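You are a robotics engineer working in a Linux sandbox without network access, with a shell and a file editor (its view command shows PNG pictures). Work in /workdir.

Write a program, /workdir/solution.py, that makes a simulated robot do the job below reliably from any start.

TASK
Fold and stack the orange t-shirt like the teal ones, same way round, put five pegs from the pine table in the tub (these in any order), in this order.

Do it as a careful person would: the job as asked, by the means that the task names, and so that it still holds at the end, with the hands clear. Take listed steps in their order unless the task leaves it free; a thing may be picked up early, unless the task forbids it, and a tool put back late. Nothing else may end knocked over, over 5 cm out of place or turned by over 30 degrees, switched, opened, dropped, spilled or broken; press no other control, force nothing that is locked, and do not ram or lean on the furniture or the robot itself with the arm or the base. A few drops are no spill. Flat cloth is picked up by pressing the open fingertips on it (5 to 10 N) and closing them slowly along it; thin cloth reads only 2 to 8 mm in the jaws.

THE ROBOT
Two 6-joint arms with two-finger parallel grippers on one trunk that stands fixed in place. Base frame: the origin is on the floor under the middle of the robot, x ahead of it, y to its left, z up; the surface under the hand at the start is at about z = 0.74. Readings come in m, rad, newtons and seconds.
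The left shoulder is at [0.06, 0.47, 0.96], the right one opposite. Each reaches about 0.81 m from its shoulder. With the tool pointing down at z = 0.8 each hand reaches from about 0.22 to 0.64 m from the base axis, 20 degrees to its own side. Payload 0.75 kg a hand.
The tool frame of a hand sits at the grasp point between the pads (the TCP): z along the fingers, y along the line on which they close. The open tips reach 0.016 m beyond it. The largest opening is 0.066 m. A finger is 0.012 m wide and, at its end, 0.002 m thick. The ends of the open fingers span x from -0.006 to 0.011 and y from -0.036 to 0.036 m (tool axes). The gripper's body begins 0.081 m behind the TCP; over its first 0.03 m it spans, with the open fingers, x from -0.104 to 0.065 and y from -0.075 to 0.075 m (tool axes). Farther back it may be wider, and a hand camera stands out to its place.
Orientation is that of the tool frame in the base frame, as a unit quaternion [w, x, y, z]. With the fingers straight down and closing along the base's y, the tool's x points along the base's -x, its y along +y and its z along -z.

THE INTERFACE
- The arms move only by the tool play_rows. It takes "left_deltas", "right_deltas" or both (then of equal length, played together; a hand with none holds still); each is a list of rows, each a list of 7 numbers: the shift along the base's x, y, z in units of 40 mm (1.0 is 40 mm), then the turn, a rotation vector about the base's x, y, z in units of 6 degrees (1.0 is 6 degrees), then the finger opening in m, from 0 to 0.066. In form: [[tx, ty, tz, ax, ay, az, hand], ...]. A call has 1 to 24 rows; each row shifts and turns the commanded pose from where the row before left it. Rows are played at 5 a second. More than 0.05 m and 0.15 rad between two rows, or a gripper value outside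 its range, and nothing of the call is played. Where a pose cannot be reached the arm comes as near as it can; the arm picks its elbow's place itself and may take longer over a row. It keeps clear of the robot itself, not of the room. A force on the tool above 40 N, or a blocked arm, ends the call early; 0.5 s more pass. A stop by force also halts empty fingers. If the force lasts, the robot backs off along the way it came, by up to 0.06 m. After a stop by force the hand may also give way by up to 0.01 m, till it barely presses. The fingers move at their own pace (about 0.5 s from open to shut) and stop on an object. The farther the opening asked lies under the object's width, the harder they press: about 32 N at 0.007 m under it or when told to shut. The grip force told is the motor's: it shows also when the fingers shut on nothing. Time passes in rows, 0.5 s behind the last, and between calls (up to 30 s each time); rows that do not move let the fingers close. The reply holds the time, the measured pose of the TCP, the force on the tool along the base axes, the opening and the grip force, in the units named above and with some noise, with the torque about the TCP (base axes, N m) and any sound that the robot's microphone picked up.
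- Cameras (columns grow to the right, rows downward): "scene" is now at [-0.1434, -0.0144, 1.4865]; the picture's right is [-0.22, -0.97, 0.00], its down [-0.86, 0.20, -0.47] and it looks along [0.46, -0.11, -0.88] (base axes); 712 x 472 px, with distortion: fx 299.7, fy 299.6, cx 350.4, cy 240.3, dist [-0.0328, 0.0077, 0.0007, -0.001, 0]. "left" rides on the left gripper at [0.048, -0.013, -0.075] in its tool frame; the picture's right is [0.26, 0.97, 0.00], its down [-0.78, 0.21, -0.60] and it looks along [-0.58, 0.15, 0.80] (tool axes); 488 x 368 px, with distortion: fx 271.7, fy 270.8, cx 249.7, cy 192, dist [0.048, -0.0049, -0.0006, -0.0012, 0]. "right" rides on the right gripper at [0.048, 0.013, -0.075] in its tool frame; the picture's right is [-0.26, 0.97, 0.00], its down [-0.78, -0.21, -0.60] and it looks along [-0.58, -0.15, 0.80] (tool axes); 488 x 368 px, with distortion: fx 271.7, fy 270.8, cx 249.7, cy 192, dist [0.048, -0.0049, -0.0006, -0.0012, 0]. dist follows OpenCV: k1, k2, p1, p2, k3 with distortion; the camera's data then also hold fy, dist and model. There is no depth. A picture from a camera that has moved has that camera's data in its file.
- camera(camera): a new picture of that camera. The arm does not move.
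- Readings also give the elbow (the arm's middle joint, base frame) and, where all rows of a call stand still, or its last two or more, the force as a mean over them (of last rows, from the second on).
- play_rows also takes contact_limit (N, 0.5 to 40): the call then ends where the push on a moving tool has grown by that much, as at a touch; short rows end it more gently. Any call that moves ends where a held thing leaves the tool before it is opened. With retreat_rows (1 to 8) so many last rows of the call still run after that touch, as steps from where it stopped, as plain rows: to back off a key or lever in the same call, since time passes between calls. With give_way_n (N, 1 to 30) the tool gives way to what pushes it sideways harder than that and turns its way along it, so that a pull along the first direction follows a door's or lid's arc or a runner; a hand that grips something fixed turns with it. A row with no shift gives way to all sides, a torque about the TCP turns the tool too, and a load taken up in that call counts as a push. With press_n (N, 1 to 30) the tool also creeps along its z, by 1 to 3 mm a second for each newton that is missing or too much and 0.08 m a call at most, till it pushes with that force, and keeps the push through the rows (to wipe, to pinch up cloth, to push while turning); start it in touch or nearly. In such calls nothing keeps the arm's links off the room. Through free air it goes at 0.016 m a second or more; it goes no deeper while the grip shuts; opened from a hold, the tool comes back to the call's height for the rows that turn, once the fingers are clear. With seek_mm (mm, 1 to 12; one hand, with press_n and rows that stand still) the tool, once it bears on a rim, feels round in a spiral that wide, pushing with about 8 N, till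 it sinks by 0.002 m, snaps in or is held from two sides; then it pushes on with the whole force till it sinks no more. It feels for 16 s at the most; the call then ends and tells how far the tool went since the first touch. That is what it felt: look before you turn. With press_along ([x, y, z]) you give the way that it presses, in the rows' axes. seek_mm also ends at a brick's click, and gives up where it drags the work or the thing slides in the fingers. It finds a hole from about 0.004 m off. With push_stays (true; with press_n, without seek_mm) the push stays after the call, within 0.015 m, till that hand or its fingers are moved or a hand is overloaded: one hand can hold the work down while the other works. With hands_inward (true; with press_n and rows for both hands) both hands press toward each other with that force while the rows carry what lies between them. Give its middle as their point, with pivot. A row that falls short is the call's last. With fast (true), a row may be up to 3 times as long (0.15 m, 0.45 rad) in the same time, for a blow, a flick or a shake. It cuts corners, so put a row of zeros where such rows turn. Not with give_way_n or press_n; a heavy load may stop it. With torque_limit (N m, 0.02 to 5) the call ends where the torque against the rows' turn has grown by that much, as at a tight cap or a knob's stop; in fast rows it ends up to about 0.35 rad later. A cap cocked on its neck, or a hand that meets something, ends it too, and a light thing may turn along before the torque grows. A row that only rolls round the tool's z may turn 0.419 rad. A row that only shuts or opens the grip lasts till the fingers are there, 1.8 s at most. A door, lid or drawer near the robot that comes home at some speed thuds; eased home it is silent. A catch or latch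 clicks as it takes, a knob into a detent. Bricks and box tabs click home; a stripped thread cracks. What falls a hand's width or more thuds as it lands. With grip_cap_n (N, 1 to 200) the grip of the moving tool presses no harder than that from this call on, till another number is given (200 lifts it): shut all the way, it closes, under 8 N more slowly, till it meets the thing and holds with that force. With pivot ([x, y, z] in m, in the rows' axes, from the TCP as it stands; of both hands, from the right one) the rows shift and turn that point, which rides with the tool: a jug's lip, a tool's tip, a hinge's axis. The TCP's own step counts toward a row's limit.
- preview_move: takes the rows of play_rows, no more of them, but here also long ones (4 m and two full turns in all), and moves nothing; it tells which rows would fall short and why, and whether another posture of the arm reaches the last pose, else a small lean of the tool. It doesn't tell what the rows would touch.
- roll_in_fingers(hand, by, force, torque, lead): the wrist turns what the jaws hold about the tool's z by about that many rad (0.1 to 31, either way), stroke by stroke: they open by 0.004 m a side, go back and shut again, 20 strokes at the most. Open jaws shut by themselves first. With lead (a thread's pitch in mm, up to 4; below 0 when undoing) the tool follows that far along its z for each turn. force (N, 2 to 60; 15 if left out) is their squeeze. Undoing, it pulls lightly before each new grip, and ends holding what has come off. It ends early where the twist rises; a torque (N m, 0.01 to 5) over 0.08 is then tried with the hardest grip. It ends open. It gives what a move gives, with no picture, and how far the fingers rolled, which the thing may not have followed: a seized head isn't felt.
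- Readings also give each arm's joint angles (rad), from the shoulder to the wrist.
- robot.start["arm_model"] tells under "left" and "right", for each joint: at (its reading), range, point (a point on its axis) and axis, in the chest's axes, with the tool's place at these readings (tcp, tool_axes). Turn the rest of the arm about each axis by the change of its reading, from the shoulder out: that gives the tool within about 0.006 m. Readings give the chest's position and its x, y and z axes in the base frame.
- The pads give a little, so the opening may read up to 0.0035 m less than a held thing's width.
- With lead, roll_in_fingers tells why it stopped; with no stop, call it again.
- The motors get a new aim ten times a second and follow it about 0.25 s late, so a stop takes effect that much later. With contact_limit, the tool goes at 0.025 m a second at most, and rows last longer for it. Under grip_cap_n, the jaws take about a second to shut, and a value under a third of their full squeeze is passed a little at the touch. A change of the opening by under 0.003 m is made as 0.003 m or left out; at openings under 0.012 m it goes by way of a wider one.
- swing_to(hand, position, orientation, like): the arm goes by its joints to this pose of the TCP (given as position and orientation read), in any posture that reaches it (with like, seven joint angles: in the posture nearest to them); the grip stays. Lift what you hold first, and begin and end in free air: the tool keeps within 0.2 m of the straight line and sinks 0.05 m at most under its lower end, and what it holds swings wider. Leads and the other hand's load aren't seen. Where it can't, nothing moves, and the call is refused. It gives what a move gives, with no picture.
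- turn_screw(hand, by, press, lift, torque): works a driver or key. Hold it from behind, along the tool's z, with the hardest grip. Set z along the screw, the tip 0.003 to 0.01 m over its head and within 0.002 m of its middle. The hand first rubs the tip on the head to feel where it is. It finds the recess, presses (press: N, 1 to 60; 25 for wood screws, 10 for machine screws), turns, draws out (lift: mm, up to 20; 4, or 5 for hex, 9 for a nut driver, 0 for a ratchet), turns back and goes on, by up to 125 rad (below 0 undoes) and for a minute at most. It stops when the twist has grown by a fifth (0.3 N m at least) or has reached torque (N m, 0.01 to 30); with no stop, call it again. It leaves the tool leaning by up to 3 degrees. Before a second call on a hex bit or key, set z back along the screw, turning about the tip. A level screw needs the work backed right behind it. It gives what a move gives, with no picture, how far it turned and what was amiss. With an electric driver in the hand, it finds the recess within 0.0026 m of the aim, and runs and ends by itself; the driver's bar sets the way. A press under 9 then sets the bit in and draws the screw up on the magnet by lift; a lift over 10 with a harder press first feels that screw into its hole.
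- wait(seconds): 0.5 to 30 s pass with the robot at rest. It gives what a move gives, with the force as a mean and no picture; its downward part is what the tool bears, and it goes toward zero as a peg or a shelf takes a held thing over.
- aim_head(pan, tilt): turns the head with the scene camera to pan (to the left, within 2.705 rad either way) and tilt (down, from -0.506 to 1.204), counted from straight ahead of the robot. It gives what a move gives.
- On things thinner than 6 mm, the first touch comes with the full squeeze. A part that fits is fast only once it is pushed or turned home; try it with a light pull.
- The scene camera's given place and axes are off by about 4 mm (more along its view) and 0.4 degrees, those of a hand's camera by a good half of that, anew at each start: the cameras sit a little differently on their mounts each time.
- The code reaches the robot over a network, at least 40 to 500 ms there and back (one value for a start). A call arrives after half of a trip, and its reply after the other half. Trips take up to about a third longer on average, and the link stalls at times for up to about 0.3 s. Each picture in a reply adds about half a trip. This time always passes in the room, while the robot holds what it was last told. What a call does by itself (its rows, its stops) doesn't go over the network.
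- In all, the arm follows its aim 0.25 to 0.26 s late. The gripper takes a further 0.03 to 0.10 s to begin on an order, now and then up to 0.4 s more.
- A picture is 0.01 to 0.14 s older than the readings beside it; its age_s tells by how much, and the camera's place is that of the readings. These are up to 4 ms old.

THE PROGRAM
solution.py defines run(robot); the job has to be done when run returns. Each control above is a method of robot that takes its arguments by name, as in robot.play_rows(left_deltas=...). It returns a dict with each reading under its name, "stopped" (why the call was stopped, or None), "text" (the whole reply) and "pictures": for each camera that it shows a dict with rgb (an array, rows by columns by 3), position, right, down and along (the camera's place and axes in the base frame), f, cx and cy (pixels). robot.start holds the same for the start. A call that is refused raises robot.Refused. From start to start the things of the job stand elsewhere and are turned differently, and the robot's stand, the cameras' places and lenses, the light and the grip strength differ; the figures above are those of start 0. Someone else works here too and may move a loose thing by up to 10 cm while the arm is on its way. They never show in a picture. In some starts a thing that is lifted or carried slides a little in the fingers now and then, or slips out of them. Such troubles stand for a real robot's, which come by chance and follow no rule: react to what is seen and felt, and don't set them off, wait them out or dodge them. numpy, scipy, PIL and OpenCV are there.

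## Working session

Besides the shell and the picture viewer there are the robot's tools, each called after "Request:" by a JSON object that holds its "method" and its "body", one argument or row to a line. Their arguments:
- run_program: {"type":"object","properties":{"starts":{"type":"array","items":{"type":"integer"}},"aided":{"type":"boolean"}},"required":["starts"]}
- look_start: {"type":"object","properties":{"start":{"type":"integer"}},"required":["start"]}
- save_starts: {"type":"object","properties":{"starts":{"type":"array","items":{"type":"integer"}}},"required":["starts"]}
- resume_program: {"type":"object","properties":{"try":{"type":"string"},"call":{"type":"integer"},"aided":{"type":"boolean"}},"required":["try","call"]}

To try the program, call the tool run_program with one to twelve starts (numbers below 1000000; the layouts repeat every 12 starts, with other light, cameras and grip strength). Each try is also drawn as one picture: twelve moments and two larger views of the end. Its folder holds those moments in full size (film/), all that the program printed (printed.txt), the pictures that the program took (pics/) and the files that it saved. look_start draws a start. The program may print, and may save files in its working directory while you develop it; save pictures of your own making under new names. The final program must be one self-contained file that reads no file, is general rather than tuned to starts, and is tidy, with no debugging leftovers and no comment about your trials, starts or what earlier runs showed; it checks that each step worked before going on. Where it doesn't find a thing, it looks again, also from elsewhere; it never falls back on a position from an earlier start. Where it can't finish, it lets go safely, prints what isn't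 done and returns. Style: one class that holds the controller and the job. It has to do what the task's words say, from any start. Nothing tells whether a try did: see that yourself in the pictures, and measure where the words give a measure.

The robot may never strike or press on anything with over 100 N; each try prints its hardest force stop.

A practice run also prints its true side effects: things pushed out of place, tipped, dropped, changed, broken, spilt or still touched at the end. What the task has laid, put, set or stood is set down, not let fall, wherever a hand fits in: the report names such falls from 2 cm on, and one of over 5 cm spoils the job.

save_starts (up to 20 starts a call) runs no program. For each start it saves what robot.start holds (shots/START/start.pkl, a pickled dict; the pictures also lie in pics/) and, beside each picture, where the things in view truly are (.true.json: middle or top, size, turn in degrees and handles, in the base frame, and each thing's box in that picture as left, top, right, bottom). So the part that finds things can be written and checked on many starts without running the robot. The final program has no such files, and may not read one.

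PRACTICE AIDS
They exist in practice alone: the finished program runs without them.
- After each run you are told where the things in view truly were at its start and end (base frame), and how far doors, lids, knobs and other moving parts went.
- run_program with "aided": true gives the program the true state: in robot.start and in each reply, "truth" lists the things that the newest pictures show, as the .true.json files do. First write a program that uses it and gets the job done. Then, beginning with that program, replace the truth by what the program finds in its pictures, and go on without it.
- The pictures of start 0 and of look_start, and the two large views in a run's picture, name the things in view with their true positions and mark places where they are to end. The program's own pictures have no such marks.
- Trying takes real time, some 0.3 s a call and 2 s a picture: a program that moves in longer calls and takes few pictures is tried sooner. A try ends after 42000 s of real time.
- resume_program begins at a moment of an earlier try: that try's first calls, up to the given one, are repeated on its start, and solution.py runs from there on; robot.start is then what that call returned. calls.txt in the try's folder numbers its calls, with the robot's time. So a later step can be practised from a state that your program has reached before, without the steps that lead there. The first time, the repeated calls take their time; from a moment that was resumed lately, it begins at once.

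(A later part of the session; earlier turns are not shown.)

View /workdir/pics/e2.png

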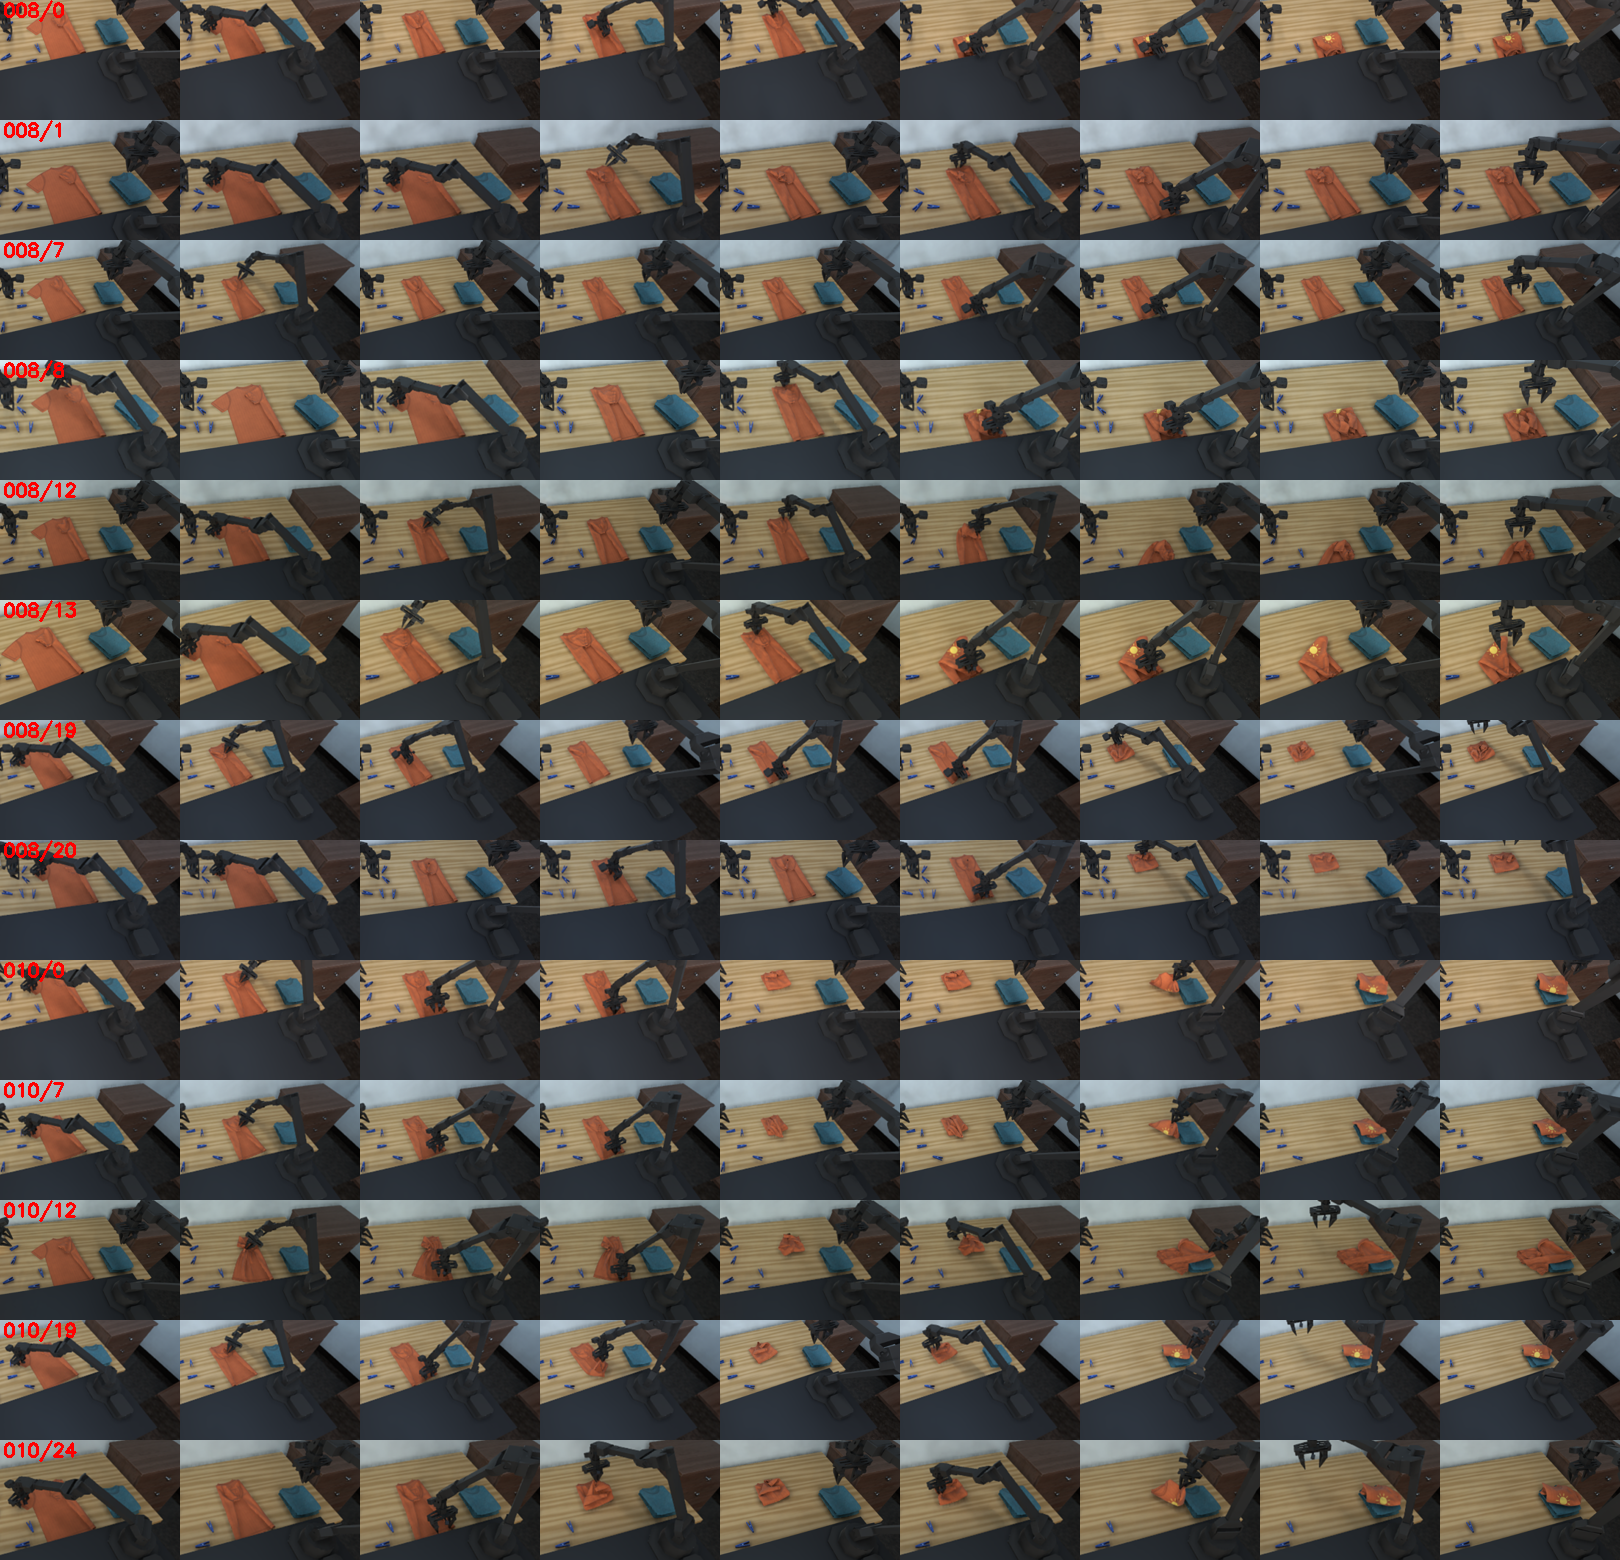

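```bash
cd /workdir; ls; ls src dev runs | head -120; cat src/a_base.py
```

```text
colstat.py
dev
dry.py
ends.py
grips.py
lg.py
lib.py
mk.py
mont.py
pics
runs
shots
snaps.py
solution.py
src
start0
t1.py
t2.py
t3.py
dev:
b2.py
b3.py
b4.py
b_shirt_S.py
base.py
e1.py
e2.py
e3.py
e4.py
e5.py
e6.py
e7.py
starts.pkl

runs:
002_start2
003_start0
004_start0
004_start1
004_start12
004_start8
006_start0
006_start1
006_start12
006_start13
006_start19
006_start20
006_start24
006_start25
006_start31
006_start32
006_start7
006_start8
007_start8
008_start0
008_start1
008_start12
008_start13
008_start19
008_start20
008_start24
008_start25
008_start31
008_start32
008_start7
008_start8
009_start0
009_start1
009_start12
009_start13
009_start19
009_start20
009_start24
009_start25
009_start31
009_start32
009_start7
009_start8
010_start0
010_start1
010_start12
010_start13
010_start19
010_start20
010_start24
010_start25
010_start31
010_start32
010_start7
010_start8
011_start0
011_start1
011_start12
011_start13
011_start19
011_start20
011_start24
011_start25
011_start31
011_start32
011_start7
011_start8
012_start0
012_start1
012_start10
012_start11
012_start12
012_start2
012_start3
012_start4
012_start5
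012_start7
012_start8
012_start9
013_start0
013_start1
013_start10
013_start11
013_start2
013_start3
013_start4
013_start5
013_start6
013_start7
013_start8
013_start9

src:
a_base.py
b_shirt.py
c_pegs.py
v12.py
v13.py
z_dev.py
"""Fold the orange t-shirt, stack it on the teal pile, then put five pegs in the tub.

Points and directions on the table are complex numbers (x + iy in the base frame) and heights
count from the table top. A frame is (origin, direction); on the shirt the real axis runs from the
hem to the collar. A hand's pose is (fingertip position, rotation, opening).
"""
import re

import cv2
import numpy as np
from scipy.spatial.transform import Rotation

TABLE = 0.74
HANDS = ('left', 'right')
SIDE = {'left': 1, 'right': -1}
SHOULDER = {'left': 0.06 + 0.47j, 'right': 0.06 - 0.47j}
SHOULDER_Z, UPPER_ARM, FOREARM, WRIST_TO_TIP, TCP_TO_TIP = 0.96, 0.3059, 0.2999, 0.2157, 0.016
OPEN = 0.066
DOWN = Rotation.from_matrix(np.diag([-1.0, 1.0, -1.0]))

# The left half of the flat shirt's outline, from the middle of the hem to the middle of the neck.
HEM, ARMPIT, CUFF_LOW, CUFF_HIGH = 0.1665j, 0.268 + 0.1665j, 0.253 + 0.203j, 0.347 + 0.257j
SEAM, NECK_SIDE, NECK = 0.41 + 0.142j, 0.452 + 0.055j, 0.435 + 0j
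FLAT = np.array([0, HEM, ARMPIT, CUFF_LOW, CUFF_HIGH, SEAM, NECK_SIDE, NECK])
# The folded shirt: half its width, its length, its far corner, and the height of the pile.
HALF_WIDTH, LENGTH, CORNER, PILE_TOP = 0.0945, 0.229, 0.433, 0.042
CREASE, MIDDLE = NECK_SIDE.real - LENGTH, NECK_SIDE.real - LENGTH / 2
# The left half of the outline with the hem folded up, and with that side folded in too.
HALVED = np.r_[CREASE, CREASE + HEM, FLAT[2:]]
PACKET = np.array([CREASE, CREASE + 1j * HALF_WIDTH, CORNER + 1j * HALF_WIDTH, NECK_SIDE, NECK])
PEG_LENGTH, PEG_WIDTH, PEG_HEIGHT = 0.072, 0.022, 0.016
TUB_SIDE, TUB_HEIGHT = 0.11, 0.045
TUB = TUB_SIDE / 2 * np.array([-1 + 1j, 1 + 1j, 1 - 1j, -1 - 1j, -1 + 1j])


def unit(z):
    return z / np.abs(z)


def dot(a, b):
    return (a * np.conj(b)).real


def mirror(z, side):
    return np.real(z) + 1j * side * np.imag(z)


def place(frame, z):
    return frame[0] + frame[1] * z


def local(frame, z):
    return (z - frame[0]) / frame[1]


def xyz(z, height):
    return np.stack(np.broadcast_arrays(np.real(z), np.imag(z), TABLE + np.asarray(height)), -1)


def flat(point):
    return point[..., 0] + 1j * point[..., 1]


def tool(facing, lean=0j):
    """Fingers down and closing across `facing`, then tilted by |lean| rad to point along `lean`."""
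    return (Rotation.from_rotvec([np.imag(lean), -np.real(lean), 0])
            * Rotation.from_euler('z', np.angle(facing)) * DOWN)


def border(corners, step=0.012):
    """Points along a line of corners, with the normals to its left."""
    points, normals = [], []
    for a, b in zip(corners[:-1], corners[1:]):
        n = max(1, int(abs(b - a) / step))
        points += [a + (b - a) * (k + 0.5) / n for k in range(n)]
        normals += [1j * unit(b - a)] * n
    return np.array(points), np.array(normals)


def both_sides(left, right=None):
    """The whole outline from its left half and its right half (given as on the left)."""
    return np.r_[left, np.conj(left if right is None else right)[-2::-1]]


def half(corners, side):
    """A piece of the left outline, or the same piece of the right one."""
    return mirror(np.array(corners), side)[::side]


def packet_slack(points, normals):
    """A folded shirt may be wider and longer than it should."""
    return [np.abs(normals.imag) > 0.99, np.abs(normals.imag) < 0.99]


class Job:
    def __init__(self, robot):
        self.robot = robot
        self.state = robot.start
        self.command = {hand: (*self.measured(hand), OPEN) for hand in HANDS}
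        self.wood = {}
        for camera, picture in robot.start['pictures'].items():
            self.develop(camera, picture)

    # ------------------------------------------------------------------ arms

    def measured(self, hand):
        w, x, y, z = self.state[hand + '_orientation']
        rotation = Rotation.from_quat([x, y, z, w])
        return self.state[hand + '_position'] + rotation.apply([0, 0, TCP_TO_TIP]), rotation

    def lag(self, hand):
        """How far the soft arm has stayed behind its command."""
        return self.command[hand][0] - self.measured(hand)[0]

    def opening(self, hand):
        return self.state[hand + '_opening']

    def shifted(self, hand, by=0j, up=0.0, opening=None):
        tip, rotation, now = self.command[hand]
        return tip + [np.real(by), np.imag(by), up], rotation, now if opening is None else opening

    @staticmethod
    def reaches(hand, tip, rotation):
        wrist = tip - rotation.apply([0, 0, WRIST_TO_TIP]) - xyz(SHOULDER[hand], SHOULDER_Z - TABLE)
        span = np.linalg.norm(wrist)
        if span > 0.588:
            return False
        bend = np.arccos((UPPER_ARM ** 2 + span ** 2 - FOREARM ** 2) / (2 * UPPER_ARM * span))
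        return np.arccos(wrist[2] / span) - bend < 1.38

    def lean_for(self, hand, point, heights, lean=0j, along=None):
        """`lean`, with as much added outward (or along a given line) as the arm needs to get there."""
        outward = unit(point - SHOULDER[hand])
        way = outward if along is None else along * np.sign(dot(along, outward))
        for _ in range(90):
            rotation = tool(1, lean)
            if all(self.reaches(hand, xyz(point, h), rotation) for h in heights):
                break
            lean = lean + 0.02 * way
            lean *= min(1, 0.85 / max(abs(lean), 1e-6))
        return lean

    def aim(self, hand, point, height, facing, opening, lean=0j):
        lean = self.lean_for(hand, point, (height, height - 0.012), lean)
        return xyz(point, height), tool(facing, lean), opening

    def steps(self, paths, step):
        """Cuts the hands' ways through their poses into rows that they take together."""
        last = {hand: self.command[hand] for hand in paths}
        rows = []
        for poses in zip(*paths.values()):
            goal = dict(zip(paths, poses))
            turn = {h: (goal[h][1] * last[h][1].inv()).as_rotvec() for h in paths}
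            need = max(max(np.linalg.norm(goal[h][0] - last[h][0]) / step, np.linalg.norm(turn[h]) / 0.14)
                       for h in paths)
            n = max(1, int(np.ceil(need - 1e-6)))
            for f in np.arange(1, n + 1) / n:
                rows.append({h: (last[h][0] + f * (goal[h][0] - last[h][0]),
                                 Rotation.from_rotvec(f * turn[h]) * last[h][1], goal[h][2]) for h in paths})
            last = goal
        return rows

    def deltas(self, rows):
        arguments = {}
        for hand in rows[0]:
            poses = [self.command[hand]] + [row[hand] for row in rows]
            tcp = [tip - rotation.apply([0, 0, TCP_TO_TIP]) for tip, rotation, _ in poses]
            arguments[hand + '_deltas'] = [
                np.r_[(tcp[k + 1] - tcp[k]) / 0.04, (pose[1] * poses[k][1].inv()).as_rotvec() / np.radians(6),
                      pose[2]].tolist() for k, pose in enumerate(poses[1:])]
        return arguments

    def move(self, paths, step=0.04, **options):
        """Takes the hands through their poses together. False if the robot stopped on the way."""
        rows = self.steps(paths, step)
        while rows:
            self.state = self.robot.play_rows(**self.deltas(rows[:24]), **options)
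            short = dict(re.findall(r'(left|right) hand out of reach\D*(\d+)', self.state['text']))
            played = min(24, len(rows), *map(int, short.values()))
            self.command.update(rows[played - 1])
            for hand in paths if self.state['stopped'] else short:
                self.command[hand] = (*self.measured(hand), self.command[hand][2])
            if self.state['stopped']:
                return False
            rows = self.steps({hand: [row[hand] for row in rows[played:]] for hand in paths}, step)
        return True

    def settle(self, *hands):
        """Makes up for the lag, so that the hands come to where they were sent."""
        self.move({hand: [(self.command[hand][0] + np.clip(self.lag(hand), -0.03, 0.03), *self.command[hand][1:])]
                   for hand in hands})

    def possible(self, hand, *poses):
        """Whether the arm gets through these poses, clear of the robot's own body."""
        return 'fall short' not in self.robot.preview_move(**self.deltas([{hand: pose} for pose in poses]))['text']

    def go(self, hand, *poses, step=0.04, **options):
        return self.move({hand: poses}, step, **options)

    def lifted(self, hand, height):
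        """The hand's pose raised to this height, drawn in a little if the arm is stretched."""
        tip, rotation, opening = self.command[hand]
        point = flat(tip)
        while not self.reaches(hand, xyz(point, height), rotation) and abs(point - SHOULDER[hand]) > 0.3:
            point -= 0.005 * unit(point - SHOULDER[hand])
        return xyz(point, max(height, tip[2] - TABLE)), rotation, opening

    def park(self, *hands):
        self.move({hand: [self.lifted(hand, 0.14), self.aim(hand, 0.26 + 0.48j * SIDE[hand], 0.28, 1, OPEN)]
                   for hand in hands}, 0.045)

    def watch(self, hand, point, height, distance, facing=1):
        """A hand camera's picture of a place, from as nearly above as the arm can get."""
        side = SIDE[hand]
        for tilt in np.arange(0, 1.2, 0.04):
            rotation = tool(facing, facing * (-0.47 - 0.11j * side) + tilt * unit(point - SHOULDER[hand]))
            camera = xyz(point, height) - distance * rotation.apply([-0.45, 0.11 * side, 0.886])
            tip = camera - rotation.apply([0.048, -0.013 * side, -0.091])
            if self.reaches(hand, tip, rotation):
                break
        self.go(hand, self.lifted(hand, 0.14), (tip, rotation, OPEN), step=0.045)
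        return self.photo(hand)

    @staticmethod
    def stiffness(hand, point):
        return 1400 * (0.47 / np.clip(abs(point - SHOULDER[hand]), 0.3, 0.6)) ** 1.5

    def press(self, targets, force):
        """Sets the fingertips down from just above: targets gives each hand's point and height."""
        self.move({hand: [(xyz(point, height - force / self.stiffness(hand, point)) + self.lag(hand) * [0.8, 0.8, 1],
                           *self.command[hand][1:])] for hand, (point, height) in targets.items()}, 0.012)
        for _ in range(4):
            missing = {hand: force + 5 - self.state[hand + '_contact_force'][2] for hand in targets}
            deeper = {hand: np.clip(need / self.stiffness(hand, targets[hand][0]), -0.004, 0.006)
                      for hand, need in missing.items() if not -8 < need < 3}
            if not deeper:
                break
            self.move({hand: [self.shifted(hand, up=-depth)] for hand, depth in deeper.items()})

    # ------------------------------------------------------------------ cameras

    def develop(self, camera, picture):
        """Adds 'tone': redness, blueness and brightness of each pixel against the bare table."""
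        rgb = cv2.GaussianBlur(picture['rgb'].astype(np.float32), (0, 0), 0.6 if camera == 'scene' else 1.0) + 4
        red, blue, light = np.log(rgb[..., 0] / rgb[..., 1]), np.log(rgb[..., 2] / rgb[..., 1]), rgb.mean(-1)
        wood = (blue < -0.14) & (red > -0.05) & (red < 0.32) & (light > 0.4 * np.percentile(light, 90))
        if wood.mean() > 0.05:
            self.wood[camera] = [np.median(channel[wood]) for channel in (red, blue, light)]
        red0, blue0, light0 = self.wood.get(camera, (0.14, -0.29, np.percentile(light, 80)))
        return dict(picture, camera=camera, tone=np.dstack([red - red0, blue - blue0, light / light0]).astype(np.float32))

    def photo(self, camera):
        return self.develop(camera, self.robot.camera(camera=camera)['pictures'][camera])

    @staticmethod
    def sample(view, points, height):
        """The tones that the picture shows at a 2-D array of table points; black where it has none."""
        ray = xyz(points, height) - view['position']
        depth = np.maximum(ray @ view['along'], 1e-3)
        x, y = ray @ view['right'] / depth, ray @ view['down'] / depth
        k1, k2, p1, p2, k3 = view['dist']
        r = np.minimum(x * x + y * y, 3)
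        gain = 1 + r * (k1 + r * (k2 + r * k3))
        column = view['f'] * (x * gain + 2 * p1 * x * y + p2 * (r + 2 * x * x)) + view['cx']
        row = view['fy'] * (y * gain + p1 * (r + 2 * y * y) + 2 * p2 * x * y) + view['cy']
        tone = cv2.remap(view['tone'], column.astype(np.float32), row.astype(np.float32), cv2.INTER_LINEAR,
                         borderValue=(-0.15, 0.3, 0))
        return tone[..., 0], tone[..., 1], tone[..., 2]

    def colour(self, view, name, points, height):
        """How much each point has of that colour (1 is all of it), and whether anything hides it."""
        red, blue, light = self.sample(view, points, height)
        amount = {'orange': red / 0.4,
                  'teal': np.minimum(-red / 0.66, (0.95 - blue) / 0.4),
                  'blue': np.minimum(blue - 0.25, -2.5 * red) / 0.6,
                  'white': np.minimum(np.minimum(blue / 0.27, (0.6 - blue) / 0.27), light / 1.1)}[name]
        hidden = (light < 0.12) | (light < 0.6) & (blue > 0.16) & (red > -0.35)
        return amount, hidden

    def edges(self, view, name, points, normals, height, reach):
        """How far along each normal the colour ends; NaN where no clear edge is seen."""
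        pitch, clear = (0.001, 7) if view['camera'] == 'scene' else (0.0005, 8)
        t = np.arange(-reach - clear * pitch, reach + clear * pitch, pitch)
        amount, hidden = self.colour(view, name, points[:, None] + t * normals[:, None], np.reshape(height, (-1, 1)))
        found = np.full(len(points), np.nan)
        for i, (a, unseen) in enumerate(zip(amount, hidden)):
            drops = np.nonzero((a[clear:-clear - 1] >= 0.5) & (a[clear + 1:-clear] < 0.5))[0] + clear
            for k in sorted(drops, key=lambda j: abs(t[j])):
                if ((a[k - clear:k - 3] > 0.6).all() and (a[k + 4:k + clear + 1] < 0.45).all()
                        and not unseen[k + 4:k + clear + 1].any()):
                    found[i] = t[k] + pitch * (a[k] - 0.5) / (a[k] - a[k + 1])
                    break
        return found

    @staticmethod
    def skyline(view, points, normals, low, high):
        """The height at which the camera sees an edge: its foot if it faces the camera, else its top."""
        toward = dot(normals, flat(np.array(view['position'])) - points) / (view['position'][2] - TABLE)
        return np.interp(toward, [-0.15, 0.15], [high, low])

    @staticmethod
    def solve(design, gaps, damping):
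        weights = np.ones(len(gaps))
        for _ in range(8):
            x = np.linalg.solve((design.T * weights) @ design + np.diag(damping), (design.T * weights) @ gaps)
            weights = 1 / (1 + ((design @ x - gaps) / 0.003) ** 2)
        return x

    def fit(self, view, name, frame, corners, heights, slack=lambda points, normals: []):
        """Fits an outline to the picture. `slack` gives ways in which it may swell along its normals.

        Returns the frame, how far it swelled in each way, and the share of the outline that matched.
        """
        points, normals = border(corners)
        swell = np.reshape(slack(points, normals), (-1, len(points))).T.astype(float)
        sizes, match = np.zeros(swell.shape[1]), 0.0
        for reach in (0.045, 0.03, 0.02, 0.012, 0.012):
            p, n = place(frame, points + normals * (swell @ sizes)), frame[1] * normals
            gaps = self.edges(view, name, p, n, self.skyline(view, p, n, *heights), reach)
            seen, centre = ~np.isnan(gaps), p.mean()
            if seen.sum() < 8:
                return frame, sizes, 0.0
            design = np.c_[n.real, n.imag, dot(1j * (p - centre), n), swell][seen]
            x = self.solve(design, gaps[seen], [0.05, 0.05, 5e-4] + [0.05] * len(sizes))
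            turn = np.exp(1j * x[2])
            frame = (centre + x[0] + 1j * x[1] + (frame[0] - centre) * turn, frame[1] * turn)
            sizes, match = sizes + x[3:], (np.abs(design @ x - gaps[seen]) < 0.007).sum() / len(points)
        return frame, sizes, match

    def peek(self, hand, name, corners, heights, reach=0.03):
        """How far a piece of outline near the fingers lies from where it is expected, or None."""
        view = self.photo(hand)
        points, normals = border(corners, 0.005)
        offset = 0j
        for span in (reach, 0.012):
            gaps = self.edges(view, name, points + offset, normals, self.skyline(view, points, normals, *heights), span)
            seen = ~np.isnan(gaps)
            if seen.sum() < 5:
                return None
            offset += complex(*self.solve(np.c_[normals.real, normals.imag][seen], gaps[seen], [0.2, 0.2]))
        return offset

    @staticmethod
    def grid(centre, half_x, half_y, pitch):
        """Table points as an image: rows run along x, columns along y."""
        return centre + np.arange(-half_x, half_x, pitch)[:, None] + 1j * np.arange(-half_y, half_y, pitch)

    def mask(self, view, name, points, height):
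        """1 where the points have that colour, -1 where they have another, 0 where they are hidden."""
        amount, hidden = self.colour(view, name, points, height)
        return np.where(hidden, 0, np.where(amount > 0.5, 1, -1)).astype(np.float32)

    @staticmethod
    def search(mask, points, corners, turns, rim=0):
        """The frame that lays an outline best on the mask, and how well (1 at best).

        Colour within `rim` pixels around the outline counts against it.
        """
        pitch = (points[1, 0] - points[0, 0]).real
        centre = complex(corners.real.max() + corners.real.min(), 0) / 2
        size = int(np.abs(corners - centre).max() / pitch) + rim + 2
        inside, outside = np.pad(mask, size), np.pad(np.maximum(mask, 0), size)
        best = (-np.inf, None)
        for direction in np.exp(1j * np.asarray(turns)):
            shape = (corners - centre) * direction / pitch + size * (1 + 1j)
            template = np.zeros((2 * size + 1,) * 2, np.float32)
            cv2.fillPoly(template, [np.round(np.c_[shape.imag, shape.real] * 16).astype(np.int32)], 1, shift=4)
            scores = cv2.matchTemplate(inside, template, cv2.TM_CCORR)
            if rim:
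                ring = cv2.dilate(template, np.ones((2 * rim + 1,) * 2)) - template
                scores -= cv2.matchTemplate(outside, ring, cv2.TM_CCORR)
            _, score, _, (column, row) = cv2.minMaxLoc(scores / template.sum())
            if score > best[0]:
                best = (score, (points[row, column] - centre * direction, direction))
        return best[1], best[0]
```

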